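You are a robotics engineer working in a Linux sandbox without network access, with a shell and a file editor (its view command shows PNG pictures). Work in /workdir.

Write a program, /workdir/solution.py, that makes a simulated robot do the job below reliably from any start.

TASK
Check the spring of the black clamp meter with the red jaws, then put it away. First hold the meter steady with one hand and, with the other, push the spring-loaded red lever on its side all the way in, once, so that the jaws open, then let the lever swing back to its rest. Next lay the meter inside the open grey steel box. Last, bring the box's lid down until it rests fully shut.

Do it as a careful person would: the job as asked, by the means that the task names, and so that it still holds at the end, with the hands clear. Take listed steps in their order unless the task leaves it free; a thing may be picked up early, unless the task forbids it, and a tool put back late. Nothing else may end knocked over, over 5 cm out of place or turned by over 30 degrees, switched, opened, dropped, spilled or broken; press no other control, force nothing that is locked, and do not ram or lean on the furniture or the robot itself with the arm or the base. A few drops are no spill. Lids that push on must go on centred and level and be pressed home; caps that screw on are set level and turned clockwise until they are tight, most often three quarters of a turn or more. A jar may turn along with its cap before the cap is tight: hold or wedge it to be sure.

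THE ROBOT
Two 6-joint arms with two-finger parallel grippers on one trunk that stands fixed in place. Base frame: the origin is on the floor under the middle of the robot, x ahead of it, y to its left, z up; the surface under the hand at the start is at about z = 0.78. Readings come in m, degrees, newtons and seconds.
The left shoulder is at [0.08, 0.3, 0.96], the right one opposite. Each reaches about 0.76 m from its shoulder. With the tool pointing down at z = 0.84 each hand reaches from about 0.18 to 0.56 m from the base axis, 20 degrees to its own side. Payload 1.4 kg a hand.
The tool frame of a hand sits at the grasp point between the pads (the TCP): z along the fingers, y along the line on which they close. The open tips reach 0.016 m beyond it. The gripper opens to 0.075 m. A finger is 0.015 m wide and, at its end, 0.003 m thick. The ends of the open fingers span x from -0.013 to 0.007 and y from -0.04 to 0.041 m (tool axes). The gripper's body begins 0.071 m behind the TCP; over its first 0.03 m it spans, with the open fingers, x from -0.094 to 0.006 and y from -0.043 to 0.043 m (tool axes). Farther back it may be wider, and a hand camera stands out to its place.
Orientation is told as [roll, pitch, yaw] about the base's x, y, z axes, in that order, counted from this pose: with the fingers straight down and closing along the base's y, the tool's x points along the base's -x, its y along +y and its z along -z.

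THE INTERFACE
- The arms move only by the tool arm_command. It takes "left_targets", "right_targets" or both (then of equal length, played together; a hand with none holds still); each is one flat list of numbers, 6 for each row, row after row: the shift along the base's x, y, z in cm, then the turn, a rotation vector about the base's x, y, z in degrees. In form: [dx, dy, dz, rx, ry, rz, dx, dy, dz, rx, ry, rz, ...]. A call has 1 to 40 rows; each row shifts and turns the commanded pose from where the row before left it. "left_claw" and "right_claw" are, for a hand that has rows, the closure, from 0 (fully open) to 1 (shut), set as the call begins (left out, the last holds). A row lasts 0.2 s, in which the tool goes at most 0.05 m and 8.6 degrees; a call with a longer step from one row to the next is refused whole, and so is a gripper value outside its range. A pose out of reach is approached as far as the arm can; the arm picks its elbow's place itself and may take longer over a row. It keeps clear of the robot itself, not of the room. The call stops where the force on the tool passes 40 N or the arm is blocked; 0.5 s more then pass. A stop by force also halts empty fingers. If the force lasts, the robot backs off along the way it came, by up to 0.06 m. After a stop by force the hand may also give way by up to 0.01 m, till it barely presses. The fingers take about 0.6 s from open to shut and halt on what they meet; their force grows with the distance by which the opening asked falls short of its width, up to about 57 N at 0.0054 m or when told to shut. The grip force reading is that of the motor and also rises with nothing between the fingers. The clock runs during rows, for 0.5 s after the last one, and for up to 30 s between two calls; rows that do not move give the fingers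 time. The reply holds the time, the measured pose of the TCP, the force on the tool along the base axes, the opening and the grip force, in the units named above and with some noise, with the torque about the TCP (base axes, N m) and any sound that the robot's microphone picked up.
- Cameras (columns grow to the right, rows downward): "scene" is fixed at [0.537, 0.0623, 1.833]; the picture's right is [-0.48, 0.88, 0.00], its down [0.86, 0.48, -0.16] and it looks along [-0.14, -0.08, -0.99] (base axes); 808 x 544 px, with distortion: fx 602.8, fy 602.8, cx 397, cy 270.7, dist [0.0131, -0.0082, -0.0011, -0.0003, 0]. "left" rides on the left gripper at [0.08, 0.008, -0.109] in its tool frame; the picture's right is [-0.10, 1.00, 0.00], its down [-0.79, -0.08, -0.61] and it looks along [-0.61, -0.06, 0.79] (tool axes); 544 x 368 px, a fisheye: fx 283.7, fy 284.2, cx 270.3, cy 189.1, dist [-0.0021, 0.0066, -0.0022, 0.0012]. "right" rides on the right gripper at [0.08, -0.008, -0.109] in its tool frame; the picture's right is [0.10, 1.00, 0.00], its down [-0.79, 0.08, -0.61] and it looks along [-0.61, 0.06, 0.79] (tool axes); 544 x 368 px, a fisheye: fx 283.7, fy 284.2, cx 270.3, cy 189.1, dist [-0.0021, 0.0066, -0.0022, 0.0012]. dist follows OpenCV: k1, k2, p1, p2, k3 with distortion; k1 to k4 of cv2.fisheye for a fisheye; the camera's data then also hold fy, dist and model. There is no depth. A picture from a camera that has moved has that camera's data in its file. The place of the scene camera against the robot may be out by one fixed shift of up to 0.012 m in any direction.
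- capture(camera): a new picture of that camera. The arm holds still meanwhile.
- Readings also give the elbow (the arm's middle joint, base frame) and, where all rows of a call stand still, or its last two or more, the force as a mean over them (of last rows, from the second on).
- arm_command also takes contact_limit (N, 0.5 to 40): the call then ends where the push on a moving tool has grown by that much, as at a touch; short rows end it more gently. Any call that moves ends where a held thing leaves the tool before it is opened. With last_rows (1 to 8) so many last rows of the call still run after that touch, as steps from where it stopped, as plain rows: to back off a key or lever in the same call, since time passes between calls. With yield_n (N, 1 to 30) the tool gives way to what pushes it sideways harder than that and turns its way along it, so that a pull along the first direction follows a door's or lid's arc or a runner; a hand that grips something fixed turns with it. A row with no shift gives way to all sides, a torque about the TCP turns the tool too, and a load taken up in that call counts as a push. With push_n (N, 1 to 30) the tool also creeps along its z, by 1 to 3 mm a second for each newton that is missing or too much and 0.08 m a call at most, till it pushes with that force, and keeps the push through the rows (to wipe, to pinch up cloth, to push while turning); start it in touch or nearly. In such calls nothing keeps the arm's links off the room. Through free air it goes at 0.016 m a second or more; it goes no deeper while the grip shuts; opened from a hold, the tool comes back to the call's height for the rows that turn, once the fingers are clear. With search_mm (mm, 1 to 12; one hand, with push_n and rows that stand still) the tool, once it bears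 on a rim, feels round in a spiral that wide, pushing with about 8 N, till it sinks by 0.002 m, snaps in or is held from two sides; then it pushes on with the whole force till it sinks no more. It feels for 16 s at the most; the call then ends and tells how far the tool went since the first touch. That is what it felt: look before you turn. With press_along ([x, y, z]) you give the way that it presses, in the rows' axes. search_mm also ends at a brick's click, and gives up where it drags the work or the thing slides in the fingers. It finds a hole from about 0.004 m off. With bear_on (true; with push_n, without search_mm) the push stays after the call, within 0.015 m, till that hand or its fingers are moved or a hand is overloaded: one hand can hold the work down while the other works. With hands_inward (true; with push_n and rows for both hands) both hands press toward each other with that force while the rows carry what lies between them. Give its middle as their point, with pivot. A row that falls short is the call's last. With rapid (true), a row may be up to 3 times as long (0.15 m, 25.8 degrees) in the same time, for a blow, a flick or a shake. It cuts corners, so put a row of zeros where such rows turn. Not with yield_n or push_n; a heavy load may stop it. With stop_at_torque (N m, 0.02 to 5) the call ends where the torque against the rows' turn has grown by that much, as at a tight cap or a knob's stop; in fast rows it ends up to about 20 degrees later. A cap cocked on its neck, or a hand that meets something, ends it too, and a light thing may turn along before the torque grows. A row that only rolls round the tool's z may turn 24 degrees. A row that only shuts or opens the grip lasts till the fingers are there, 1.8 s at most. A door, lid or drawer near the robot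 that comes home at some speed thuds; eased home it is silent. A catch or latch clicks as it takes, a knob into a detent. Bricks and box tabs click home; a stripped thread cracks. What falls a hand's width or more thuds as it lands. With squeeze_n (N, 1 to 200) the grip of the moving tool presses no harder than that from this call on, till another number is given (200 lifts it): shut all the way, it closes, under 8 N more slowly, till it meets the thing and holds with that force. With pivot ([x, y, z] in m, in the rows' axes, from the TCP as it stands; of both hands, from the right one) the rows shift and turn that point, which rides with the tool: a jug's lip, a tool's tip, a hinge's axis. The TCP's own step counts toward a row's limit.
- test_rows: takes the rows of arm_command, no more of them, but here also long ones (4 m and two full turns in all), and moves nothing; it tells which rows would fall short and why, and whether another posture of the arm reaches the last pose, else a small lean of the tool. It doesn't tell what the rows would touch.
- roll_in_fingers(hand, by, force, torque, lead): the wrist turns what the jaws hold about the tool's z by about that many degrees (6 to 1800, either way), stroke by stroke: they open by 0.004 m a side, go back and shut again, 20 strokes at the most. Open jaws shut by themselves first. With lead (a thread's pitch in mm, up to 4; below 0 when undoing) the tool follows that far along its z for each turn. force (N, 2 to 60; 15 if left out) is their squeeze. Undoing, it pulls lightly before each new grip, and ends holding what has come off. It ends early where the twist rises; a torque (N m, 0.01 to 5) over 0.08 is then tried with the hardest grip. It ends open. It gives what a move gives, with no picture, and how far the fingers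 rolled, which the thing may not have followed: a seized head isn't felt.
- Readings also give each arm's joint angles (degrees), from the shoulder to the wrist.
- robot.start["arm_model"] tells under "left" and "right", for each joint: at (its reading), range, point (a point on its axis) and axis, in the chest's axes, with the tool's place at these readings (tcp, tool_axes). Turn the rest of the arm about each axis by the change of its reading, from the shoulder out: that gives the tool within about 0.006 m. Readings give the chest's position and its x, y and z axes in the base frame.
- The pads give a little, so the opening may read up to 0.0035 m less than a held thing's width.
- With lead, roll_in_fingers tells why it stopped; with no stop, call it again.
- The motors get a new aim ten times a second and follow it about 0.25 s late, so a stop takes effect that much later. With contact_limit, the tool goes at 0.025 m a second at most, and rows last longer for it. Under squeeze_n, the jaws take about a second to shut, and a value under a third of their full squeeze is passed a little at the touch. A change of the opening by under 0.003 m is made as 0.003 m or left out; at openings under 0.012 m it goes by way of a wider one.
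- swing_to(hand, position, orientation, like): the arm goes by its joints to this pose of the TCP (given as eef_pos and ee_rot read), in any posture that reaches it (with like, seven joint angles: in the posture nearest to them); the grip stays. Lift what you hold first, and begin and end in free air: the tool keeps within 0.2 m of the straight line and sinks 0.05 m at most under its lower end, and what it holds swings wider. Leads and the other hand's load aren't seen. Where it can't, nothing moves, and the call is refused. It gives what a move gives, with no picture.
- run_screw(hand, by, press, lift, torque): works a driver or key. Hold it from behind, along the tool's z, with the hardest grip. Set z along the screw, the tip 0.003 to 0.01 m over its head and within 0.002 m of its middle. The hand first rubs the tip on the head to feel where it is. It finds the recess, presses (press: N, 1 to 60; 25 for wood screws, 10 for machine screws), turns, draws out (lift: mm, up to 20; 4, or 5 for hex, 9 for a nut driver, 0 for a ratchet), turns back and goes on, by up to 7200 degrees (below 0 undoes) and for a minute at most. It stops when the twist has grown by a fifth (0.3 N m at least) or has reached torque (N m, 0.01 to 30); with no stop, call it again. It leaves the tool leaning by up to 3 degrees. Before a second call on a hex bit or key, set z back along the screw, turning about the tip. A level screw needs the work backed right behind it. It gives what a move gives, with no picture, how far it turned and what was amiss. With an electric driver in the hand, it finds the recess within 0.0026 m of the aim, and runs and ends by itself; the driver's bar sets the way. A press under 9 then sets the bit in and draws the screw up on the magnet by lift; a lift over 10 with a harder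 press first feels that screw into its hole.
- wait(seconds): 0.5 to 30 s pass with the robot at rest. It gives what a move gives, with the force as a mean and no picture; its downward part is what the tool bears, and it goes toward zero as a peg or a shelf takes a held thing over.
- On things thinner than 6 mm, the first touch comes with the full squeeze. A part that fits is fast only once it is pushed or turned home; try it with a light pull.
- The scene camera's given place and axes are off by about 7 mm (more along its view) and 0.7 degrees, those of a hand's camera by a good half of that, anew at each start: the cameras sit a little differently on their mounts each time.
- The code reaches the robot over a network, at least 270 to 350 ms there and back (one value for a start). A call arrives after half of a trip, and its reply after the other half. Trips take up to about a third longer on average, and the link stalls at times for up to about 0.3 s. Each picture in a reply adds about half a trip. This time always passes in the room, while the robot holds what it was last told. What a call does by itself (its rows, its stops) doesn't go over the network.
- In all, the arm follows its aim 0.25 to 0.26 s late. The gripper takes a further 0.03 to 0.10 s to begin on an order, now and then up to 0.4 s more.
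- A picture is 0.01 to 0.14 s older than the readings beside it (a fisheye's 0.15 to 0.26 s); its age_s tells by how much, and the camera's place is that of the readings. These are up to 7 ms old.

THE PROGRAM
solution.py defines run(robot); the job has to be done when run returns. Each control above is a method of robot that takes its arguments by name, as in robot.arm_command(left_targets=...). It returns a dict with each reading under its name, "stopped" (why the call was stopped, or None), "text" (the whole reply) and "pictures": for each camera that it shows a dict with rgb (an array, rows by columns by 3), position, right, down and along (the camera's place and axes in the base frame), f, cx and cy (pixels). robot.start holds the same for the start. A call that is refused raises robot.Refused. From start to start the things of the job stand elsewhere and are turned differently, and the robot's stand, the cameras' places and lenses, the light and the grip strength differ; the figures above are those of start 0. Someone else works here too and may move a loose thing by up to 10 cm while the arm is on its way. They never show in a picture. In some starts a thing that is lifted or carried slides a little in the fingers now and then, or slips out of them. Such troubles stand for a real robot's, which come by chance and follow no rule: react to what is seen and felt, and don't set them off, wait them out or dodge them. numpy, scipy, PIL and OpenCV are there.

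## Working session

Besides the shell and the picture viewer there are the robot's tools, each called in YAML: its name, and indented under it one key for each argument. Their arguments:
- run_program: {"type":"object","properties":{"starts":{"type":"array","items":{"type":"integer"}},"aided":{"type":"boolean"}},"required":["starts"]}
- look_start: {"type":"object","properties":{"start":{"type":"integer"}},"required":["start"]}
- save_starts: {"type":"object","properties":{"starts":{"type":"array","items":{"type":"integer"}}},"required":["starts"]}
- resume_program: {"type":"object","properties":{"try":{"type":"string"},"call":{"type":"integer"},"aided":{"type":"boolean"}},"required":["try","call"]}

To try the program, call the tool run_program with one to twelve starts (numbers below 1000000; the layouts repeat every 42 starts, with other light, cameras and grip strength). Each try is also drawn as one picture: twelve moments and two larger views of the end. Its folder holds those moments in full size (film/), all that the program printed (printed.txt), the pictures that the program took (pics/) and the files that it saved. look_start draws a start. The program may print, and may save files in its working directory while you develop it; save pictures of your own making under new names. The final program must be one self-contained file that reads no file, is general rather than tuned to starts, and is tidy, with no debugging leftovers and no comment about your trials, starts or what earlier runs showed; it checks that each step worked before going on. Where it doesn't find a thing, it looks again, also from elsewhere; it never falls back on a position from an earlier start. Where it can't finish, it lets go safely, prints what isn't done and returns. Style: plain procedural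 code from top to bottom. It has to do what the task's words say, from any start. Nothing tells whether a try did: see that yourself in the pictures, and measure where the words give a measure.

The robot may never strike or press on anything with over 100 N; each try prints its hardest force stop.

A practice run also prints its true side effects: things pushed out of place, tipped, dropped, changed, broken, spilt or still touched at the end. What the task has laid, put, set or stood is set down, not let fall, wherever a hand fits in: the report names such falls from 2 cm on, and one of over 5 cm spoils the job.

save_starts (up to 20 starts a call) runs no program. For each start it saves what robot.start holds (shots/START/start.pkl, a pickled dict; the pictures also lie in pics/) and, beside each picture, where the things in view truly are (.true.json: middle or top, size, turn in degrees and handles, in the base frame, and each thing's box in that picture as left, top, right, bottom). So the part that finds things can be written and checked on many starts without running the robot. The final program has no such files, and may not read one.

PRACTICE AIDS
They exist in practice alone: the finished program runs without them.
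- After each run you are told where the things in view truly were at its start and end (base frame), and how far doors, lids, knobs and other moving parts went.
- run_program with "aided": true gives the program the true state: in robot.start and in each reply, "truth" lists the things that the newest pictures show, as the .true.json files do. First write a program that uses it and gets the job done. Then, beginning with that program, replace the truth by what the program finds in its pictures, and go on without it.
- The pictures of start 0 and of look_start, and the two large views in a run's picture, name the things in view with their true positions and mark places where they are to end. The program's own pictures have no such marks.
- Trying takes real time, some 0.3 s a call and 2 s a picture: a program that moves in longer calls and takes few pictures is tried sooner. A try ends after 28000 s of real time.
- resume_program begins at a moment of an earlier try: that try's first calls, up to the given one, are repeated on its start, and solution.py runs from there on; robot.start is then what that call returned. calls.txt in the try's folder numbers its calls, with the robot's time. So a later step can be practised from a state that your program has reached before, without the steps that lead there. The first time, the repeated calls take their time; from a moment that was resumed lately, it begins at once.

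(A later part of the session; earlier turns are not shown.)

```bash
cd /workdir/dev; cat parts/50_* parts/60_* parts/65_*
```

```text
# ---------------------------------------------------------------- keeping clear
# What the program knows of the bench: the poses of the meter and the box, the lid's angle, the bench's near edge.

world = {"meter": None, "box": None, "lid": LID_OPEN, "lid moved": False, "edge": 0.33}

METER_BALLS = np.array([(x, y, 0, 0.015) for x in np.linspace(-0.0735, 0.0145, 5) for y in (-0.0155, 0.0155)]
                       + [(x, side * y, 0, 0.007) for x, y, _ in JAW[1:] for side in (-1, 1)]
                       + [(*point, LEVER_RADIUS) for point in LEVER[1:]])
LID_HANDLE = (-0.05, -0.008, 0.078), (0.05, 0.008, 0.099)


def stand_blocks():
    """Blocks (pose, low corner, high corner) for the robot's plate and mast."""
    stand = shift(*np.mean(list(offsets.values()), 0) * [1, 1, 0])
    return [(stand, (-0.08, -0.43, 0.5), (0.16, 0.43, 0.88)), (stand, (-0.08, -0.03, 0.5), (-0.02, 0.03, 2))]


def room_blocks():
    """The robot's stand and the things along the back of the bench."""
    back = shift(world["edge"], 0, TABLE)
    return stand_blocks() + [(back, (0.325, -0.7, 0), (1, -0.1, 0.06)), (back, (0.36, 0.28, 0), (1, 0.8, 0.1)),
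                             (back, (0.43, -1, 0), (1, 1, 0.25))]


def wall_blocks():
    (x, y, z), inner = BOX_BASE[1], np.subtract(BOX_BASE[1], 0.004)
    return [(world["box"] @ spin(0, 0, turn), low, (x, y, z))
            for turn in (0, 180) for low in ((inner[0], -y, 0), (-x, inner[1], 0))]


def lid_blocks(angle):
    return [(world["box"] @ hinged(BOX, angle), *block) for block in (BOX_LID, LID_HANDLE)]


def open_box_blocks():
    return room_blocks() + wall_blocks() + lid_blocks(world["lid"])


def obstacles(with_meter):
    """All that an arm has to go round."""
    blocks = room_blocks()
    if world["box"] is not None:
        blocks += [(world["box"], *BOX_BASE)] + lid_blocks(world["lid"]) + lid_blocks(0) * world["lid moved"]
    if with_meter and world["meter"] is not None:
        blocks += [(world["meter"], *METER_BODY), (world["meter"], (-0.015, -0.048, -0.015), (0.087, 0.032, 0.006))]
    return blocks


def clearance(balls, blocks):
    """The least distance from each set of balls to the blocks."""
    balls = balls.astype(np.float32)
    least = np.full(balls.shape[:-1], 1, np.float32)
    for T, low, high in blocks:
        into = inverse(T @ shift(*np.add(low, high) / 2)).astype(np.float32)
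        x, y, z = (abs(balls[..., :3] @ into[k, :3] + into[k, 3]) - np.float32(high[k] - low[k]) / 2 for k in range(3))
        outside = np.sqrt(np.maximum(x, 0) ** 2 + np.maximum(y, 0) ** 2 + np.maximum(z, 0) ** 2)
        least = np.minimum(least, outside + np.minimum(np.maximum(np.maximum(x, y), z), 0))
    return (least - balls[..., 3]).min(-1)


def between(a, b):
    """The least distance between two sets of balls."""
    a, b = a.astype(np.float32), b.astype(np.float32)
    squares = (np.sum(a[..., :3] ** 2, -1)[..., None] + np.sum(b[..., :3] ** 2, -1)[..., None, :]
               - 2 * a[..., :3] @ np.swapaxes(b[..., :3], -1, -2))
    return (np.sqrt(np.maximum(squares, 0)) - a[..., 3:] - b[..., None, :, 3]).min((-1, -2))


def lowest(balls):
    return (balls[..., 2] - balls[..., 3]).min(-1)


def want(value, least, enough):
    """A cost: none from enough on, growing to 1 at least, and infinite short of that."""
    short = (enough - value) / (enough - least)
    return np.where(short > 1, np.inf, np.maximum(short, 0) ** 2)


def reach_cost(hand, T, tool_balls, blocks, least=0.005, enough=0.05):
    """How badly each pose of the tool suits the arm's joints and the room round it."""
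    q = joints_for(hand, T)
    cost = want(np.minimum(joint_room(q + [0, 0, 4, 0, 0, 0]), q[..., 2] - JOINT_LOW[2] + 3), 3, 15)
    good = np.isfinite(cost)
    balls = body_balls(hand, q[good], tool_balls)
    gap = clearance(balls, blocks)
    cost[good] += (2 * want(gap, least, enough) + 4 * want(gap, least, least + 0.008)
                   + want(lowest(balls[..., -14 - len(CAMERA_BALLS):, :]) - TABLE, 0.012, 0.03))
    return cost


def way_out(hand, start, tool_balls, blocks, other_arm):
    """The end of the straight move from start that gains room fastest."""
    ways = unit(vector(*grid(*[np.linspace(-1, 1, 7)] * 2, (0, 0.5, 1, 2))))
    ways = np.vstack([ways * 0.05, ways * 0.1])
    poses = shift(*np.moveaxis(ways[:, None] * np.linspace(0.1, 1, 10)[:, None], -1, 0)) @ start
    q = joints_for(hand, poses)
    balls = body_balls(hand, q, tool_balls)
    gap = np.minimum(clearance(balls, blocks), between(balls[..., ::2, :], other_arm))
    cost = np.exp(-gap / 0.012) + np.exp((TABLE - lowest(balls)) / 0.02) + 0.02 * np.minimum(joint_room(q) - 2, 0) ** 2
    return poses[cost.sum(1).argmin(), -1]


def vantage(hand, mount, point, like, blocks):
    """A pose, near the joint angles like, from which the hand's camera looks down on the point; or None."""
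    q = like + np.random.default_rng(0).normal(0, 1, (20000, 6)) * np.linspace(5, 50, 20000)[:, None]
    T = arm_at(hand, q)[0]
    sight = point - (T @ mount)[:, :3, 3]
    good = ((np.sum(unit(sight) * (T @ mount)[:, :3, 2], 1) > 0.9) & (unit(sight)[:, 2] < -0.55)
            & (abs(np.linalg.norm(sight, axis=1) - 0.33) < 0.1) & (joint_room(q) > 0))
    cost = reach_cost(hand, T[good], hand_balls(OPEN), blocks, 0.035, 0.06) + np.sum((q[good] - like) ** 2, 1) / 900
    return T[good][cost.argmin()] if np.isfinite(cost).any() else None


def route(hand, start, goal, tool_balls, blocks, other_arm, loaded):
    """Poses of the tool on a free way from start to goal, or None. A loaded hand stays low and level if it can."""
    def rate(knots, n):
        s = np.linspace(0, 1, n, endpoint=False)[:, None]
        legs = [knots[:, k, None] * (1 - s) + knots[:, k + 1, None] * s for k in range(4)]
        poses, arm = arm_at(hand, np.concatenate(legs + [knots[:, 4:]], 1))
        balls = np.concatenate([place_balls(poses, tool_balls), arm], -2)
        height = lowest(balls) - TABLE
        gap = np.min([clearance(balls, blocks), height + 0.012, between(balls[..., ::2, :], other_arm) - 0.005,
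                      between(balls[..., :len(tool_balls), :], np.r_[arm_root(hand), 0.07][None])], 0)
        least = np.minimum(0.012, gap[:, [0, -1]].min(1, keepdims=True) - 0.003)
        weight = 1 + 6 * (np.maximum(0.055 - gap, 0) / (0.055 - least)) ** 2 + 100 * (gap < least)
        weight += loaded * (25 * height + 20 * np.sum((poses[..., 2, :3] - goal[2, :3]) ** 2, -1))
        steps = np.linalg.norm(np.diff(place(poses, [NONE, (0.1, 0, -0.1), (-0.1, 0, -0.2)]), axis=1), axis=-1)
        return np.sum(steps.mean(-1) * weight[:, 1:], 1), (gap >= least).all(1), poses

    ends, chance, n = joints_for(hand, np.array([start, goal])), np.random.default_rng(0), 120
    along, turned = np.sort(chance.uniform(-0.15, 1.15, (2, n, 3)), -1).clip(0, 1)[..., None]
    detour = chance.normal(0, 1, (n, 3, 3)) * np.linspace(0, 0.12, n)[:, None, None]
    detour[..., 2] = 1.2 * abs(detour[..., 2])
    vias = arm_at(hand, ends[0] + turned * (ends[1] - ends[0]))[0]
    vias[..., :3, 3] = start[:3, 3] + along * (goal[:3, 3] - start[:3, 3]) + detour
    vias = joints_for(hand, vias)
    for tries in range(14):
        knots = np.insert(np.tile(ends, (n, 1, 1)), [1, 1, 1], vias.clip(JOINT_LOW + 4, JOINT_HIGH - 4), 1)
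        knots = knots[np.argsort(rate(knots, 7)[0])[:10]]
        cost, free, poses = rate(knots, 30)
        if free.any() and tries >= 2:
            return poses[np.where(free, cost, np.inf).argmin()]
        vias = np.tile(knots[np.argsort(cost)[:6], 1:4], (n // 6, 1, 1))
        vias[6:] += chance.normal(0, 1, vias[6:].shape) * chance.uniform(0, 9, (n - 6, 3, 1)) * [0.6, 1, 1, 1, 1, 1]
    return None


# ---------------------------------------------------------------- planning the work on the meter
# Grips and pushes are poses of the tool in the meter's frame. Where a hand cannot do the next step, the meter is
# first carried to a place on the bench where it can.

HELD_GAP, HOLD_FORCE, BENCH_FRICTION = 0.06, 10, 4
# The push goes by small steps up to a first force or bend of the arm. Then the lever is looked at after each of the
# higher forces; once it is nearly in, the next takes it to its stop.
FIRST_FORCE, FIRST_BEND, PUSH_FORCES = 8, 0.04, (11, 14, 17, 20)
NEARLY_IN, FULLY_IN = 20, 23
HOVER, OVER_BENCH, OVER_BOX = 0.06, 0.022, 0.07
PUSH_START, PUSH_HOVER = shift(0.009, -0.028, 0), shift(0.009, -0.055, 0.05)
ROLLS = (0, -6, 6, -12, 12)


def grip_at(turn, pitch, front):
    """Fingers round the meter's body, their tips just off the bench, behind the lever by as much as front tells."""
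    T = spin(0, 0, turn) @ DOWN @ spin(0, pitch, 0)
    balls = place_balls(T, finger_balls(OPEN))
    low = balls[balls[:, 2] < lowest(balls) + 0.022]
    return shift(front - (low[:, 0] + low[:, 3]).max(), 0, -0.0095 - lowest(balls)) @ T


def push_at(turn, lean, pitch):
    """Shut fingers whose straight edge holds the middle of the lever all the way in, and what speaks against them.

    The more they lean, the sooner their tip meets the meter's body under the lever.
    """
    T = spin(lean, 0, 0) @ spin(0, pitch, 0) @ spin(0, 0, turn) @ DOWN
    edge, corner, heel = place(T, [(0.0035, 0, 0.009), (0.007, 0, TIP), (-0.007, 0, TIP)])
    drop = max(corner[2] - heel[2], 0)
    depth = 0.009 - 0.00012 * lean - drop / 2
    T = shift(0.0002 * lean - 0.005 - edge[0], -0.037 - edge[1], -depth - corner[2]) @ T
    balls = place_balls(T, finger_balls(0))
    backs, jaw = balls[finger_balls(0)[:, 2] < -0.012], place(hinged(METER, LEVER_TRAVEL), JAW * [1, -1, 1])
    room = (want(lowest(backs) - METER_BODY[0][2], 0.006, 0.014)
            + want(clearance(backs, [(np.eye(4), *METER_BODY)]), 0.003, 0.007)
            + want(between(balls, np.c_[jaw, [JAW_RADIUS] * len(jaw)]), 0.005, 0.012))
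    return T, ((lean - 6) / 12) ** 2 + (pitch / 50) ** 2 + (drop / 0.005) ** 2 + room


GRIPS, GRIP_COSTS = map(np.array, zip(*[
    (grip_at(turn, pitch, front), (pitch / 40) ** 2 + cost)
    for turn, pitches, fronts in ((180, (-30, -15, 0, 15, 30), ((-0.032, 0), (-0.048, 0.3), (-0.064, 2))),
                                  (0, (-30, -15, 0, 15), ((-0.032, 0.3), (-0.048, 2))))
    for pitch in pitches for front, cost in fronts]))
PUSHES, PUSH_COSTS = map(np.array, zip(*[
    push_at(turn, lean, pitch)
    for turn in range(-165, 0, 30) for lean in (6, 14, 22, 30) for pitch in (-15, 0, 15, 30)]))
# Ways that have gone wrong, each as (where the thing lay, what kind of way, hand, number); they count as dearer.
mishaps = []


def worry(places, kind, count):
    """The added cost of each way of this kind (last index) with each hand (first index) at each of the places."""
    cost = np.zeros((2, len(places), count))
    for at, what, hand, number in mishaps:
        if what == kind:
            cost[HANDS.index(hand), near(places, at, 0.035, 20), number] += 1.5
    return cost


def leaning(grip, roll):
    """The grip with the hand leaning to one side."""
    T = shift(*grip[:3, 3]) @ spin(roll, 0, 0) @ shift(*-grip[:3, 3]) @ grip
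    upright, leant = lowest(place_balls(np.array([grip, T]), finger_balls(OPEN)))
    return shift(0, 0, upright - leant - 0.0002 * abs(roll)) @ T


def grip_costs(places, roll=0, up=HOVER, enough=0.05):
    """The cost of each grip (last index) with each hand (first index) on the meter at each of its places."""
    T = places[:, None] @ np.array([leaning(grip, roll) for grip in GRIPS])
    costs = [[reach_cost(hand, shift(0, 0, z) @ T, hand_balls(OPEN), open_box_blocks(), enough=enough)
              for z in (0, up)] for hand in HANDS]
    return np.max(costs, 1) + GRIP_COSTS + (roll / 7) ** 2 + worry(places, "grip", len(GRIPS))


def arms_apart(hand, q, other_q):
    """The least distance from either arm to the other arm and its hand."""
    tool_balls = np.vstack([PALM_BALLS[::3], CAMERA_BALLS[-1:]])
    a, b, n = body_balls(hand, q, tool_balls), body_balls(OTHER[hand], other_q, tool_balls), len(tool_balls)
    return np.minimum(between(a[..., n:, :], b), between(a[..., :n, :], b[..., n:, :]))


def check_costs(places, grips):
    """The cost of holding the meter and pushing its lever, by place, holding hand, grip and push.

    The arms must have room both where they are and where they aim while they press.
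    """
    gaps = between(place_balls(GRIPS, hand_balls(HELD_GAP))[:, None], place_balls(PUSHES, hand_balls(0)))
    pair = 2 * want(gaps, 0.01, 0.03) + PUSH_COSTS
    usable, blocks, way = np.isfinite(pair).any(0), obstacles(False), places[:, :3, 1]
    total, shunned = np.full((len(places), 2) + pair.shape, np.inf), worry(places, "push", len(PUSHES))
    for k, (holder, pusher) in enumerate(OTHER.items()):
        held = np.isfinite(grips[k]).any(1)
        push = np.full((len(places), len(PUSHES)), np.inf)
        push[np.ix_(held, usable)] = np.max(
            [reach_cost(pusher, places[held, None] @ stage @ PUSHES[usable], hand_balls(gap), blocks)
             for stage, gap in ((np.eye(4), 0), (PUSH_START, 0), (PUSH_HOVER, OPEN))], 0)
        i, p = np.nonzero(np.isfinite(push))
        T = places[i] @ PUSHES[p]
        q, per_newton = joints_for(pusher, T), strain(pusher, T, way[i], T[:, :3, 3])
        bent = q + PUSH_FORCES[0] * per_newton
        lag = apart(arm_at(pusher, bent)[0], T)[0]
        push[i, p] += (want(joint_room(bent + [0, 0, 8, 0, 0, 0]), 0, 6) + 2 * want(bent[:, 2], 30, 75)
                       + (np.maximum(lag - 0.05, 0) / 0.015) ** 2 + shunned[k, i, p])
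        cost = grips[k, i] + pair[:, p].T + push[i, p, None]
        j, g = np.nonzero(np.isfinite(cost))
        T = places[i[j]] @ GRIPS[g]
        holding = joints_for(holder, T)
        back = strain(holder, T, -HOLD_FORCE * UP - (PUSH_FORCES[0] - BENCH_FRICTION) * way[i[j]], T[:, :3, 3])
        standing = arms_apart(holder, holding, q[j])
        aiming = np.minimum(arms_apart(holder, holding + back, (q + PUSH_FORCES[1] * per_newton)[j]),
                            clearance(body_balls(holder, holding + back, PALM_BALLS), stand_blocks()))
        total[i[j], k, g, p[j]] = cost[j, g] + 3 * want(standing, 0.015, 0.05) + 3 * want(aiming, -0.005, 0.025)
    return total


def bench_places():
    """Places for the meter on the free bench, and what speaks against each."""
    x, y, yaw = grid(world["edge"] + np.arange(0.04, 0.23, 0.02), np.arange(-0.3, 0.31, 0.025), range(0, 360, 15))
    places = shift(x, y, METER_Z) @ spin(0, 0, yaw)
    balls = place_balls(places, METER_BALLS)
    cost = (want(clearance(balls, obstacles(False)), 0.025, 0.06)
            + want(balls[:, :10, 0].min(1) - world["edge"], 0.02, 0.045))
    return places[np.isfinite(cost)], cost[np.isfinite(cost)]


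def box_places():
    """Places for the meter in the box, and the cost of each grip with each hand there."""
    x, y, yaw, turn, roll = grid(np.arange(-0.03, 0.031, 0.015), np.arange(-0.03, 0.031, 0.015),
                                 np.arange(-30, 31, 10), (0, 180), (-16, -8, 0, 8, 16))
    places = (world["box"] @ shift(x, y, 0.019 + 0.022 * np.sin(np.radians(abs(roll))))
              @ spin(0, 0, yaw + turn) @ spin(roll, 0, 0))
    cost = 2 * want(clearance(place_balls(places, METER_BALLS), wall_blocks()), 0.008, 0.025) + (roll / 10) ** 2
    places, cost = places[np.isfinite(cost)], cost[np.isfinite(cost)]
    return places, grip_costs(places, up=OVER_BOX, enough=0.03) + cost[:, None]


def carry_costs(grips, ends):
    """The cost from each place on, if the meter is carried away from it and set down at one of the ends."""
    return 1.5 + (grips + ends.min(1, keepdims=True)).min((0, 2))


def by_stages(grips, wary, onward):
    """The cost from each place on, if the meter may first be carried to other places on the bench."""
    for _ in range(2):
        onward = np.minimum(onward, carry_costs(grips, grips + (wary + onward)[:, None]))
    return onward


def next_step(checked):
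    """The next thing to do with the meter, or None.

    It is either ("check", holding hand, grip's number, push's number) or ("carry", hand, grip's number, roll, place).
    """
    places, wary = bench_places()
    elsewhere = ~near(places, world["meter"], 0.02, 10)
    places, wary = np.concatenate([world["meter"][None], places[elsewhere]]), np.r_[np.inf, wary[elsewhere]]
    grips = grip_costs(places)
    inside, ends = box_places()
    onward = by_stages(grips, wary, carry_costs(grips, ends))
    if not checked:
        batches = np.array_split(np.arange(len(places)), 1 + len(places) // 100)
        check = np.concatenate([check_costs(places[batch], grips[:, batch]) for batch in batches])
        stay = 2 * check.min((1, 2, 3)) + np.minimum(onward, 20)
        onward = by_stages(grips, wary, stay)
        if np.isfinite(stay[0]) and stay[0] <= onward[0] + 1:
            k, g, p = np.unravel_index(check[0].argmin(), check[0].shape)
            return "check", HANDS[k], g, p
        inside, ends = inside[:0], ends[:, :0]
    far = 0.5 * np.linalg.norm(places[:, :2, 3] - places[0, :2, 3], axis=1)
    takes = np.array([grip_costs(places[:1], roll) for roll in ROLLS])
    total = takes.min(0) + np.concatenate([ends, grips + (wary + onward + far)[:, None]], 1)
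    if np.isinf(total.min()):
        return None
    k, i, g = np.unravel_index(total.argmin(), total.shape)
    return "carry", HANDS[k], g, ROLLS[takes[:, k, 0, g].argmin()], np.concatenate([inside, places])[i]


# ---------------------------------------------------------------- planning the way of the lid
# The open fingers go round the lid's edge: one tips it forward, the other takes its weight and lets it down.

LID_ANGLES = (96, 88, 79, 70, 60, 50, 40, 30, 21, 12)
LID_ENTRY, LID_EXIT = 0.06, 0.045
# Places on the lid's lower edge, in the shut box's frame: z points into the lid and y up.
LID_EDGES = ([shift(x, -0.083, 0.054) @ spin(0, 0, 180) @ spin(90, 0, 0) for x in (-0.085, 0, 0.085)]
             + [shift(0.124 * side, y, 0.054) @ spin(0, 0, -90 * side) @ spin(90, 0, 0)
                for side in (-1, 1) for y in (-0.05, -0.02)])


def lid_holds(edge, flip):
    """Poses of the tool, in the shut box's frame, in which the lid rests on one finger, and the cost of each.

    The second cost counts while the other finger has to push the lid. The third counts where the finger is drawn out:
    a lid that rests on the finger's slanted back edge may catch on it.
    """
    dip, skew, twist, depth = grid(range(-24, 49, 12), range(-60, 61, 15), (-24, -12, 0, 12, 24), (0.028, 0.04, 0.054))
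    T = (edge @ spin(dip, 0, 0) @ spin(0, skew, 0) @ spin(0, 0, twist + 90 - 90 * flip)
         @ shift(0.003, flip * OPEN / 2, depth - TIP))
    fingers, lid = finger_balls(OPEN), [(np.eye(4), *block) for block in (BOX_LID, LID_HANDLE)]
    lower = fingers[:, 1] * flip < 0
    for _ in range(2):
        T = shift(0, 0, clearance(place_balls(T, fingers[lower]), lid)) @ T
    tips = place(T, [(0, -flip * OPEN / 2, TIP), (0, flip * OPEN / 2, TIP)])
    radius = np.linalg.norm((tips - BOX["hinge"][0])[..., 1:], axis=-1)
    overlap = np.minimum(BOX["hinge"][0][1] - BOX_LID[0][1] - radius, BOX_LID[1][0] - abs(tips[..., 0]))
    cost = (2 * want(overlap[:, 0], 0.013, 0.025)
            + 2 * want(clearance(place_balls(T, fingers[~lower]), lid), 0.006, 0.02)
            + 2 * want(clearance(place_balls(T, np.vstack([PALM_BALLS, CAMERA_BALLS])), lid), 0.012, 0.03)
            + (twist / 50) ** 2)
    good = np.isfinite(cost)
    return T[good], cost[good], 2 * want(overlap[good, 1], 0.013, 0.028), np.maximum(-flip * twist[good], 0) / 4


def lid_way(hand, edge, holds, cost, pushing, leaving):
    """The cost of the best way of this hand through these holds, and its poses from entry to exit."""
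    box, room = world["box"], room_blocks() + [(world["box"], *BOX_BASE)]
    total, stages, best = np.zeros(1), [], (np.inf, None)
    for angle in LID_ANGLES:
        lid = box @ hinged(BOX, angle)
        T, here = lid @ holds, cost + (pushing if 55 < angle < 90 else 0)
        if stages:
            cosine = (T[:, :3, :3].reshape(-1, 9) @ stages[-1][0][:, :3, :3].reshape(-1, 9).T - 1) / 2
            ways = total + np.where(cosine > np.cos(np.radians(21)), 8 * (1 - cosine), np.inf)
            before, here = ways.argmin(1), here + ways.min(1)
        else:
            before = np.zeros(len(T), int)
            entry = T @ shift(0, 0, np.linspace(0, -LID_ENTRY, 3))[:, None]
            here = here + 2 * reach_cost(hand, entry, hand_balls(OPEN), lid_blocks(LID_OPEN), 0.009, 0.024).max(0)
        go = np.flatnonzero(np.isfinite(here))
        here[go] += reach_cost(hand, T[go], hand_balls(OPEN), room, 0.005, 0.015)
        go = np.flatnonzero(np.isfinite(here))
        behind = body_balls(hand, joints_for(hand, T[go]), CAMERA_BALLS)
        here[go] += want(clearance(behind, lid_blocks(angle) + lid_blocks(min(angle + 15, LID_OPEN))), 0.012, 0.04)
        go = np.flatnonzero(np.isfinite(here))
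        if not len(go):
            break
        total = here[go]
        stages.append((T[go], before[go]))
        if angle < 55:
            exits = shift(*-LID_EXIT * (lid @ edge)[:3, 2]) @ T[go]
            ends = total + leaving[go] + reach_cost(hand, exits, hand_balls(OPEN), room, 0.005, 0.015) + 0.8 * angle
            if ends.min() < best[0]:
                k = ends.argmin()
                way = [exits[k]]
                for poses, earlier in reversed(stages):
                    way, k = [poses[k]] + way, earlier[k]
                best = ends.min(), [way[0] @ shift(0, 0, -LID_ENTRY)] + way
    return best


def plan_lid():
    """The hand that lets the lid down, the number of its way and the tool's poses in the box's frame; or None."""
    plans, ways = [], [(edge, flip) for edge in LID_EDGES for flip in (-1, 1)]
    shunned = worry(world["box"][None], "lid", len(ways))[:, 0]
    for number, (edge, flip) in enumerate(ways):
        holds = lid_holds(edge, flip)
        for k, hand in enumerate(HANDS):
            cost, way = lid_way(hand, edge, *holds)
            plans.append((cost + 3 * shunned[k, number], hand, number, way))
    _, hand, number, way = min(plans, key=lambda plan: plan[0])
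    return None if way is None else (hand, number, inverse(world["box"]) @ np.array(way))
```

```bash
cd /workdir/dev; cat parts/40_*; cat debug.py; cat show.py; cat ed.py
```

```text
# ---------------------------------------------------------------- vision

FAR = 5.0


def robot_reach(view, balls):
    """For each pixel, how far off the robot shows in it."""
    reach = np.full(view["rgb"].shape[:2], FAR, np.float32)
    balls = place_balls(inverse(view["camera"]), balls)
    balls = balls[balls[:, 2] > 0.02, None]
    across, turn = unit(np.cross(balls[..., :3], (0.6, 0.8, 0))), np.linspace(0, 2 * np.pi, 13)[:-1, None]
    rings = np.cos(turn) * across + np.sin(turn) * np.cross(unit(balls[..., :3]), across)
    rings, distances = project(view, balls[..., :3] + balls[..., 3:] * rings), np.linalg.norm(balls[:, 0, :3], axis=1)
    for k in np.argsort(-distances):
        cv2.fillConvexPoly(reach, np.round(rings[k]).astype(np.int32), float(distances[k]))
    reach[:2], reach[-2:], reach[:, :2], reach[:, -2:] = 0, 0, 0, 0
    return reach


def bench_pixels(view):
    """Where the middle of the bench lies in the picture."""
    top = vector(*grid(np.linspace(0.34, 0.64, 7), np.linspace(-0.6, 0.6, 25), TABLE))
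    top, inside = place(inverse(view["camera"]), top), np.zeros(view["rgb"].shape[:2], np.uint8)
    if np.any(top[:, 2] > 0):
        cv2.fillConvexPoly(inside, cv2.convexHull(project(view, top[top[:, 2] > 0]).astype(np.int32)), 1)
    return inside > 0


def make_view(picture, camera, robot_balls):
    """A picture with its camera's pose and its colour maps, which take the bench's wood as their measure."""
    view = dict(picture, camera=camera)
    view["reach"] = robot_reach(view, robot_balls)
    rgb = cv2.GaussianBlur(picture["rgb"].astype(np.float32), (0, 0), 0.7)
    r, g, b = np.moveaxis(np.log(cv2.GaussianBlur(rgb, (0, 0), 0.6) + 6), 2, 0)
    light, warm, hue = rgb.mean(2), r - b, r + b - 2 * g
    woody = (view["reach"] == FAR) & (light > 60) & (light < 235) & (abs(hue + 0.14) < 0.16)
    wood = woody & (warm > 0.12) & bench_pixels(view)
    level, warmth, tint = 130.0, 0.38, -0.13
    if wood.mean() > 0.02:
        level, warmth, tint = np.percentile(light[wood], 65), np.percentile(warm[wood], 60), np.median(hue[wood])
    off_steel = np.hypot(warm - warmth + 0.32, 0.5 * (hue - tint - 0.11))
    view["wood"] = (woody & (abs(warm - warmth) < 0.22)).astype(np.float32)
    view["maps"] = np.stack([np.clip((r - g - (warmth + tint) / 2 - 0.1) / 0.7, 0, 1),
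                             np.clip(light / level, 0, 1.5),
                             np.clip(1.6 - 1.6 * light / level, 0, 1.6),
                             np.clip(1.15 - off_steel / 0.25, 0, 1)], -1).astype(np.float32)
    return view


def project(view, points):
    """Pixels of points in the camera's frame."""
    k, (x, y, z) = view["dist"], np.moveaxis(points, -1, 0)
    if view["model"] == "fisheye":
        r = np.hypot(x, y) + 1e-12
        t = np.arctan2(r, z)
        t2 = np.minimum(t * t, 2.5)
        s = t * (1 + t2 * (k[0] + t2 * (k[1] + t2 * (k[2] + t2 * k[3])))) / r
        u, v = x * s, y * s
    else:
        x, y = x / np.maximum(z, 0.01), y / np.maximum(z, 0.01)
        r2 = np.minimum(x * x + y * y, 2.0)
        s = 1 + r2 * (k[0] + r2 * (k[1] + r2 * k[4]))
        u = x * s + 2 * k[2] * x * y + k[3] * (r2 + 2 * x * x)
        v = y * s + k[2] * (r2 + 2 * y * y) + 2 * k[3] * x * y
    return np.stack([u * view["f"] + view["cx"], v * view["fy"] + view["cy"]], -1)


def sample(image, pixels):
    return cv2.remap(image, pixels.astype(np.float32), None, cv2.INTER_LINEAR)


def shows(view, pixels, distance=FAR - 1):
    """Whether the pixels are in the picture and clear of the robot up to that distance."""
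    return cv2.remap(view["reach"], pixels.astype(np.float32), None, cv2.INTER_NEAREST) > distance


def crosses(origin, rays, low, high):
    """Where rays from the origin enter a block, in lengths of each ray; infinite where they miss it."""
    rays = np.where(abs(rays) < 1e-9, 1e-9, rays)
    a, b = (np.array(low) - origin) / rays, (np.array(high) - origin) / rays
    enter, leave = np.minimum(a, b).max(-1), np.maximum(a, b).min(-1)
    return np.where((enter < leave) & (leave > 0), enter, np.inf)


def outline(view, model, T, angle):
    """The model's visible edges: points in its frame, which move, colours, normals in the picture, free distance.

    A dark or grey edge does not show against the robot either.
    """
    edges = np.vstack([model["edges"]] * 2)
    sign = np.repeat([1, -1], len(model["edges"]))[:, None]
    moves, colour, seen = edges[:, 14] > 0, edges[:, 13].astype(int), inverse(view["camera"]) @ T
    eyes = inverse(seen)[:3, 3], inverse(seen @ hinged(model, angle))[:3, 3]
    across = np.cross(edges[:, 3:6], unit(edges[:, :3] - np.where(moves[:, None], eyes[1], eyes[0])))
    outward = sign * unit(across)
    points = edges[:, :3] + edges[:, 12:13] * outward
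    keep = (np.sum(outward * edges[:, 6:9], 1) >= 0) & (np.sum(outward * edges[:, 9:12], 1) >= 0)
    keep &= np.linalg.norm(across, axis=1) > 0.3
    beside = posed(model, points + 0.0015 * outward, moves, angle)
    for low, high, block_moves in model["blocks"]:
        local = place(hinged(model, -angle * block_moves), beside) - eyes[block_moves]
        entry = crosses(eyes[block_moves], local, np.add(low, 0.001), np.subtract(high, 0.001))
        keep &= np.where(colour == STEEL, np.isinf(entry) | (moves == block_moves), entry > 1)
    inside, ahead = (place(seen, posed(model, p, moves, angle)) for p in (points, points + 0.001 * edges[:, 3:6]))
    pixels = project(view, inside)
    normals = unit(project(view, ahead) - pixels)[:, ::-1] * [1, -1]
    normals *= np.sign(np.sum(normals * (project(view, place(seen, beside)) - pixels), 1))[:, None]
    distance = np.where(colour < DARK, np.linalg.norm(inside, axis=1), FAR - 1)
    keep &= (inside[:, 2] > 0.02) & shows(view, pixels[None], distance)[0]
    return points[keep], moves[keep], colour[keep], normals[keep], distance[keep]


def posed(model, points, moves, angle):
    return np.where(moves[:, None], place(hinged(model, angle), points), points)


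def contrast(step):
    """The step in each colour map from inside an edge to outside it, and the same for an edge of any colour."""
    return np.concatenate([step, np.maximum(step[..., [STEEL]], 1.3 * abs(step[..., [BRIGHT]]))], -1)


def find_edges(view, pixels, normals, colour, distance, span):
    """How far along its normal each edge lies in the picture, and how clear it is (0 to 1)."""
    steps = np.arange(-span - 2, span + 2.1, 0.5)
    across = pixels[:, None] + steps[:, None] * normals[:, None]
    sideways = normals[:, None, ::-1] * [1, -1]
    values = sum(sample(view["maps"], across + k * sideways) for k in (-1.2, 0, 1.2)) / 3
    free, steps, rows = shows(view, across, distance[:, None]), steps[3:-3], np.arange(len(pixels))
    drop = contrast(values[:, :-6] - values[:, 6:])[rows, :, colour] * (free[:, :-6] & free[:, 6:])
    peak = (drop[:, 1:-1] >= drop[:, :-2]) & (drop[:, 1:-1] > drop[:, 2:])
    best = 1 + np.argmax(peak * drop[:, 1:-1] * np.exp(-0.5 * (steps[1:-1] / span) ** 2), 1)
    before, top, after = (drop[rows, best + k] for k in (-1, 0, 1))
    exact = np.clip((before - after) / np.minimum(2 * (before - 2 * top + after), -1e-6), -1, 1)
    return steps[best] + 0.5 * exact, np.clip((top - 0.08) / 0.22, 0, 1) * peak[rows, best - 1]


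def moved(guess, x):
    """The guess's pose and hinge angle, changed by seven numbers that count in its spreads."""
    x = np.moveaxis(x * guess["spread"], -1, 0)
    change = guess["pivot"] @ shift(*x[:3]) @ spin(*x[3:6]) @ inverse(guess["pivot"])
    return change @ guess["pose"], guess["angle"] + x[6]


def fit(view, model, guess, x, spans):
    """Moves the model until its outline lies on the picture's edges, searching ever nearer to it."""
    def pixels_at(x):
        T, angle = moved(guess, x)
        return project(view, place(inverse(view["camera"]) @ T, posed(model, points, moves, angle)))

    match, moves = np.zeros(0), np.zeros(0, bool)
    for span in spans:
        points, moves, colour, normals, distance = outline(view, model, *moved(guess, x))
        if len(points) < 12:
            match = np.zeros(len(points))
            break
        pixels = pixels_at(x)
        offset, clear = find_edges(view, pixels, normals, colour, distance, span)
        J = np.stack([np.sum((pixels_at(x + 0.01 * e) - pixels) * normals, 1) / 0.01 for e in np.eye(7)], 1)
        step, noise = np.zeros(7), 1.5 + span / 2
        for scale in (1, 0.6, 0.4, 0.3, 0.3):
            weight = clear / (1 + ((offset - J @ step) / (scale * span)) ** 2) ** 2 / noise ** 2
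            step = np.linalg.solve(J.T @ (weight[:, None] * J) + np.eye(7), J.T @ (weight * offset) - x)
        x, match = x + step, clear * (abs(offset - J @ step) < 1.5)
    T, angle = moved(guess, x)
    return {"pose": T, "angle": angle, "points": len(match), "match": match.sum() / max(len(match), 1),
            "moving": match[moves].sum(), "score": match.sum() - 0.3 * len(match) - x @ x}


def locate(view, model, T, angle, spread, pivot=None, span=10):
    """The best fit of the model near the pose T and the hinge angle.

    spread tells how far they may be out: x, y, z and three turns in the pivot's frame, and the hinge angle.
    """
    guess = {"pose": T, "angle": angle, "spread": np.array(spread), "pivot": T if pivot is None else pivot}
    trials = np.random.default_rng(0).normal(0, 1.2, (3000, 7)) * [1, 1, 1, 1, 1, 1, 0]
    trials[0] = 0
    points, moves, colour, normals, distance = outline(view, model, T, angle)
    best = []
    if len(points) >= 12:
        seen = inverse(view["camera"]) @ moved(guess, trials)[0]
        pixels = project(view, place(seen, posed(model, points, moves, angle)))
        maps, each = cv2.GaussianBlur(view["maps"], (0, 0), span / 3), np.arange(len(points))
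        step = contrast(sample(maps, pixels - span / 2 * normals) - sample(maps, pixels + span / 2 * normals))
        best = np.argsort(-np.sum(np.clip(step[:, each, colour], -0.1, 0.4) * shows(view, pixels, distance), 1))[:3]
    spans = [s for s in (12, 8, 5, 3, 2, 2) if s <= span]
    return max((fit(view, model, guess, trials[k], spans) for k in [0, *best]), key=lambda found: found["score"])


def top_view(view, T, half, cell):
    """The colour maps laid on the x-y plane of T, and where that plane can be seen."""
    x, y = np.meshgrid(*(cell * np.arange(-round(h / cell), round(h / cell) + 1) for h in half))
    points = place(inverse(view["camera"]) @ T, vector(x, y, 0))
    pixels = project(view, points)
    return sample(view["maps"], pixels), shows(view, pixels) & (points[..., 2] > 0.02), x, y


def bench_edge(view):
    """How far ahead of the robot the wooden top begins."""
    x, y = np.meshgrid(np.arange(0.18, 0.54, 0.004), np.arange(-0.6, 0.6, 0.004))
    pixels = project(view, place(inverse(view["camera"]), vector(x, y, TABLE)))
    seen = shows(view, pixels)
    share = np.sum(sample(view["wood"] * view["maps"][..., BRIGHT], pixels) * seen, 0) / np.maximum(seen.sum(0), 1)
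    return x[0, 7 + np.argmax(np.convolve(share, np.repeat([1, -1], 7), "valid"))]


def best_matches(maps, patterns, x, y, T):
    """The poses on the plane of T at which the patterns, each given with its yaw, score highest; no two alike."""
    hits, poses = [], []
    for yaw, pattern in patterns:
        score = sum(cv2.filter2D(m.astype(np.float32), -1, p.astype(np.float32), borderType=cv2.BORDER_CONSTANT)
                    for m, p in zip(maps, pattern))
        for _ in range(2):
            at = np.unravel_index(np.argmax(score), score.shape)
            hits.append((score[at], x[at], y[at], yaw))
            score[np.hypot(x - x[at], y - y[at]) < 0.06] = -np.inf
    for _, u, v, yaw in sorted(hits, reverse=True):
        found = T @ shift(u, v, 0) @ spin(0, 0, yaw)
        if len(poses) < 6 and not any(near(found, other, 0.04, 25) for other in poses):
            poses.append(found)
    return poses


def meter_pattern(yaw, cell):
    """What the meter looks like from above: weights for the red map and for the dark one."""
    x, y = np.meshgrid(*[cell * np.arange(-round(0.105 / cell), round(0.105 / cell) + 1)] * 2)
    p = place(spin(0, 0, -yaw), vector(x, y, 0))[..., :2]
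    body, dial = (np.max(np.maximum(np.array(low[:2]) - p, p - high[:2]), -1) for low, high in (METER_BODY, METER_DIAL))
    rods = METER["edges"][METER["edges"][:, 13] == RED, :2]
    rod = np.linalg.norm(p[..., None, :] - rods, axis=-1).min(-1)
    around = (np.minimum(body, rod - 0.005) < 0.014) & (body > 0.004) & (rod > 0.009)
    red, black, white = (rod < 0.0055) & (body > 0), (body < 0) & (dial > 0.002), dial < -0.002
    return (1.5 * red / red.sum() - around / around.sum() - black / black.sum(),
            black / black.sum() - 0.5 * white / white.sum() - 0.5 * around / around.sum())


def search_meter(view, T, half, yaws):
    """Looks for the meter on the plane of T, within half a window's width and length of it."""
    cell = 0.003
    maps, seen, x, y = top_view(view, T @ shift(0, 0, 0.008), np.add(half, 0.09), cell)
    dark = np.clip(2.5 * maps[..., DARK] - 1.9, 0, 1)
    patterns = ((yaw, meter_pattern(yaw, cell)) for yaw in yaws)
    return best_matches([maps[..., RED] * seen, (dark - 0.4) * seen], patterns, x, y, T)


def box_pattern(view, T, yaw, angle, cell):
    """The box's silhouette on the plane of T, as the camera would see it there, with a rim round it."""
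    n = round(0.3 / cell)
    eye, shape = (inverse(T) @ view["camera"])[:3, 3], np.zeros((2 * n + 1, 2 * n + 1), np.uint8)
    for low, high, moves in BOX["blocks"]:
        at = shift(0, 0, TABLE - T[2, 3]) @ spin(0, 0, yaw) @ hinged(BOX, angle * moves)
        rays = place(at, vector(*grid(*zip(np.maximum(low, (-1, -1, 0.045)), high)))) - eye
        flat = eye[:2] - rays[:, :2] * eye[2] / rays[:, 2:]
        cv2.fillConvexPoly(shape, cv2.convexHull(np.round(flat / cell + n).astype(np.int32)), 1)
    rim = cv2.dilate(shape, np.ones((7, 7), np.uint8)) - shape
    return [(shape - 1.0 * rim) * cell ** 2 / 0.042]


def search_box(view, T, half, angle):
    cell = 0.005
    T = levelled(T, TABLE + 0.05)
    maps, seen, x, y = top_view(view, T, np.add(half, 0.22), cell)
    steel = maps[..., STEEL] * np.clip(5 * maps[..., BRIGHT] - 1.25, 0, 1) * (maps[..., BRIGHT] < 1.45)
    dim = maps[..., STEEL] * (maps[..., BRIGHT] < 0.45)
    patterns = ((yaw, box_pattern(view, T, yaw, angle, cell)) for yaw in range(0, 360, 5))
    found = best_matches([np.maximum(2 * steel - 1, 0.8 * dim - 1) * seen], patterns, x, y, T)
    return [levelled(T, TABLE) for T in found]


# ================= development only
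import pickle,warnings,time,traceback
warnings.simplefilter('ignore')
np.set_printoptions(precision=1,suppress=True,linewidth=200)
LOG=[];OUT=open('trace.txt','w')
def say(*a): print(*a,file=OUT,flush=True)
def _err(A,B): return np.round(np.r_[(A[:3,3]-B[:3,3])*1000,spin_of(A@inverse(B))],1)
TRUTH={}
def _truth(r):
    for t in r.get('truth',[]):
        if t['name']=='clamp meter': TRUTH['meter']=shift(*t['centre'])@spin(0,0,t['yaw']);TRUTH['tilt']=t.get('tilt')
        if t['name']=='cash box' and 'centre' in t: TRUTH['box']=shift(*t['centre'][:2],TABLE)@spin(0,0,t['yaw']);TRUTH['btilt']=t.get('tilt')
        if t['name']=='cash box lid': TRUTH['lid']=t['now']
        if t['name']=='clamp meter jaw lever': TRUTH['lever']=t['now']
def _p(T): return '(%d %d %d y%d)'%(*np.round(1000*T[:3,3]),round(yaw_of(T)))
class Spy:
    def __init__(s,robot): s.r=robot;s.start=robot.start;s.Refused=robot.Refused;s.n=0;_truth(robot.start)
    def __getattr__(s,name):
        def f(**kw):
            state={'world':pickle.dumps(world),'hands':pickle.dumps(hands),'done':dict(done),'shift':dict(offsets),'reading':link['reading']}
            r=getattr(s.r,name)(**kw);s.n+=1;_truth(r)
            keep=dict(r,pictures={c:dict(p,rgb=cv2.imencode('.png',p['rgb'])[1]) for c,p in r.get('pictures',{}).items()})
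            state['reading']={k:v for k,v in state['reading'].items() if k!='pictures'}
            LOG.append({'n':s.n,'name':name,'kw':kw,'reply':keep,'truth':dict(TRUTH),**state})
            extra=[l for l in r['text'].split('\n') if l and not any(l.startswith(k) for k in ('t:','left_','right_','chest','left joints','right joints','pic','['))]
            if name=='capture':
                say(s.n,'cap',kw['camera'],*(('lever',TRUTH.get('lever'),'lid',TRUTH.get('lid'),'M',_p(TRUTH['meter']),TRUTH['tilt'],'B',_p(TRUTH['box']),TRUTH['btilt']) if 'meter' in TRUTH and 'box' in TRUTH else ()))
            else:
                h='left' if 'left_targets' in kw else 'right'
                if 'left_targets' in kw and 'right_targets' in kw: h=min(HANDS,key=lambda k:r[k+'_finger_gap'])
                say(s.n,'t%.0f'%r['t'],h[0],len(kw.get(h+'_targets',[]))//6,r['stopped'] or '',np.array(r[h+'_eef_pos'])*1000,'F',np.array(r[h+'_force']),'gap %.1f'%(1000*r[h+'_finger_gap']),' '.join(extra)[:150])
            return r
        return f
_adopt=adopt
def adopt(hand,offset,twist):
    _adopt(hand,offset,twist)
    say('  adopt',hand,'offset',1000*offset,'twist',twist,'mount %.2f'%hands[hand]['mount_match'])
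_locate=locate
def locate(view,model,*a,**k):
    f=_locate(view,model,*a,**k)
    if LOG: LOG[-1].setdefault('fits',[]).append(('meter' if model is METER else 'box' if model is BOX or model is BOX_CLOSE else 'fingers',view['camera'],f))
    return f
_best_of=best_of
def _wrap(name,after):
    inner=globals()[name]
    def f(*a,**k):
        n=len(LOG)
        try: r=inner(*a,**k)
        except Setback as e:
            say('  !!',name,e);raise
        finally:
            for e in LOG[n:] if name in('spot','survey','check_load','lever_angle','lid_angle') else []:
                for kind in('meter','box'):
                    F=[x[2] for x in e.get('fits',[]) if x[0]==kind]
                    if F:
                        b=_best_of(F);say('  fit',e['n'],kind,'%.2f/%d a%.1f mv%d n%d'%(b['match'],b['points'],b['angle'],b['moving'],len(F)))
        if after: after(r,*a)
        return r
    globals()[name]=f
def _step(r,*a):
    if r is None: return say('== NONE')
    m='== check %s g%d p%d'%r[1:] if r[0]=='check' else '== carry %s g%d roll%d to %s%s'%(*r[1:4],_p(r[4]),' BOX' if in_box(r[4]) else '')
    say(m,'from',_p(world['meter']))
_wrap('spot',None);_wrap('survey',lambda r,*a:say('  survey missing',r,'edge %.3f'%world['edge'],*[_p(world[k]) for k in('meter','box') if world[k] is not None]))
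_wrap('check_load',lambda r,h:say('  load',_err(inverse(hands[h]['load']),np.eye(4))[:3],'tilt %.1f'%tilt_of(tool(h)@hands[h]['load'])))
_wrap('lever_angle',lambda r,h:say('  angle %.1f'%r,'true',TRUTH.get('lever'),'pusher at',(inverse(world['meter'])@tool(OTHER[h]))[:3,3]*1000))
_wrap('lid_angle',lambda r,h:say('  lidangle %.1f'%r,'true',TRUTH.get('lid'),'offset',1000*offsets[h]));_wrap('next_step',_step);_wrap('next_move',None);_wrap('stand_back',None)
_wrap('plan_lid',lambda r:say('== lid',r and (r[0],r[1],len(r[2]))))
_run=run
def run(robot):
    try: _run(Spy(robot))
    finally: pickle.dump(LOG,open('log.pkl','wb'))
"""show.py run [n n n...] : captures of a run with best fits"""
from lib import *
import sys
def get(run):
    d=glob.glob(f'/workdir/runs/{run}*')[0]
    L=pickle.load(open(d+'/log.pkl','rb'))
    for e in L:
        for p in e['reply'].get('pictures',{}).values():
            if p['rgb'].ndim<3: p['rgb']=cv2.imdecode(p['rgb'],1)
    return L
def restore(e):
    world.clear();world.update(pickle.loads(e['world']));hands.update(pickle.loads(e['hands']));link['reading']=e['reading'];offsets.update(e['shift'])
    class R:
        def capture(s,camera): return e['reply']
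    link['robot']=R()
    return look(e['kw']['camera'])
if __name__=='__main__':
    L=get(sys.argv[1]);ns=[int(a) for a in sys.argv[2:]];ims=[]
    for e in L:
        if e['name']!='capture' or (ns and e['n'] not in ns): continue
        v=restore(e);items=[];txt=''
        for name in ('meter','box'):
            F=[f for f in e.get('fits',[]) if f[0]==name]
            if F:
                _,v['camera'],f=max(F,key=lambda f:f[2]['score']);items.append((BOX_CLOSE if name=='box' and e['kw']['camera']!='scene' else MODELS[name][0],f['pose'],f['angle'],(0,255,0) if name=='meter' else (0,255,255)));txt+=' %s %.2f/%d'%(name,f['match'],f['points'])
        im=draw(v,items,1,os.environ.get('MASK','0')=='1')
        if im.shape[0]!=368: im=cv2.resize(im,(544,368),interpolation=cv2.INTER_AREA)
        cv2.putText(im,'%d %s'%(e['n'],e['kw']['camera'])+txt,(5,360),0,0.55,(255,255,0),1,cv2.LINE_AA);ims.append(im)
    sheet(ims,min(len(ims),4 if len(ims)>9 else 3))
def sub(f,a,b,n=1):
    p='/workdir/dev/'+(f if not f[0].isdigit() else 'parts/'+f)
    s=open(p).read(); assert s.count(a)>=1,(f,a); open(p,'w').write(s.replace(a,b) if n==0 else s.replace(a,b,n))
def between_(f,a,b,new):
    p='/workdir/dev/'+(f if not f[0].isdigit() else 'parts/'+f)
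    s=open(p).read(); i=s.index(a); j=len(s) if b is None else s.index(b,i); open(p,'w').write(s[:i]+new+s[j:])
```

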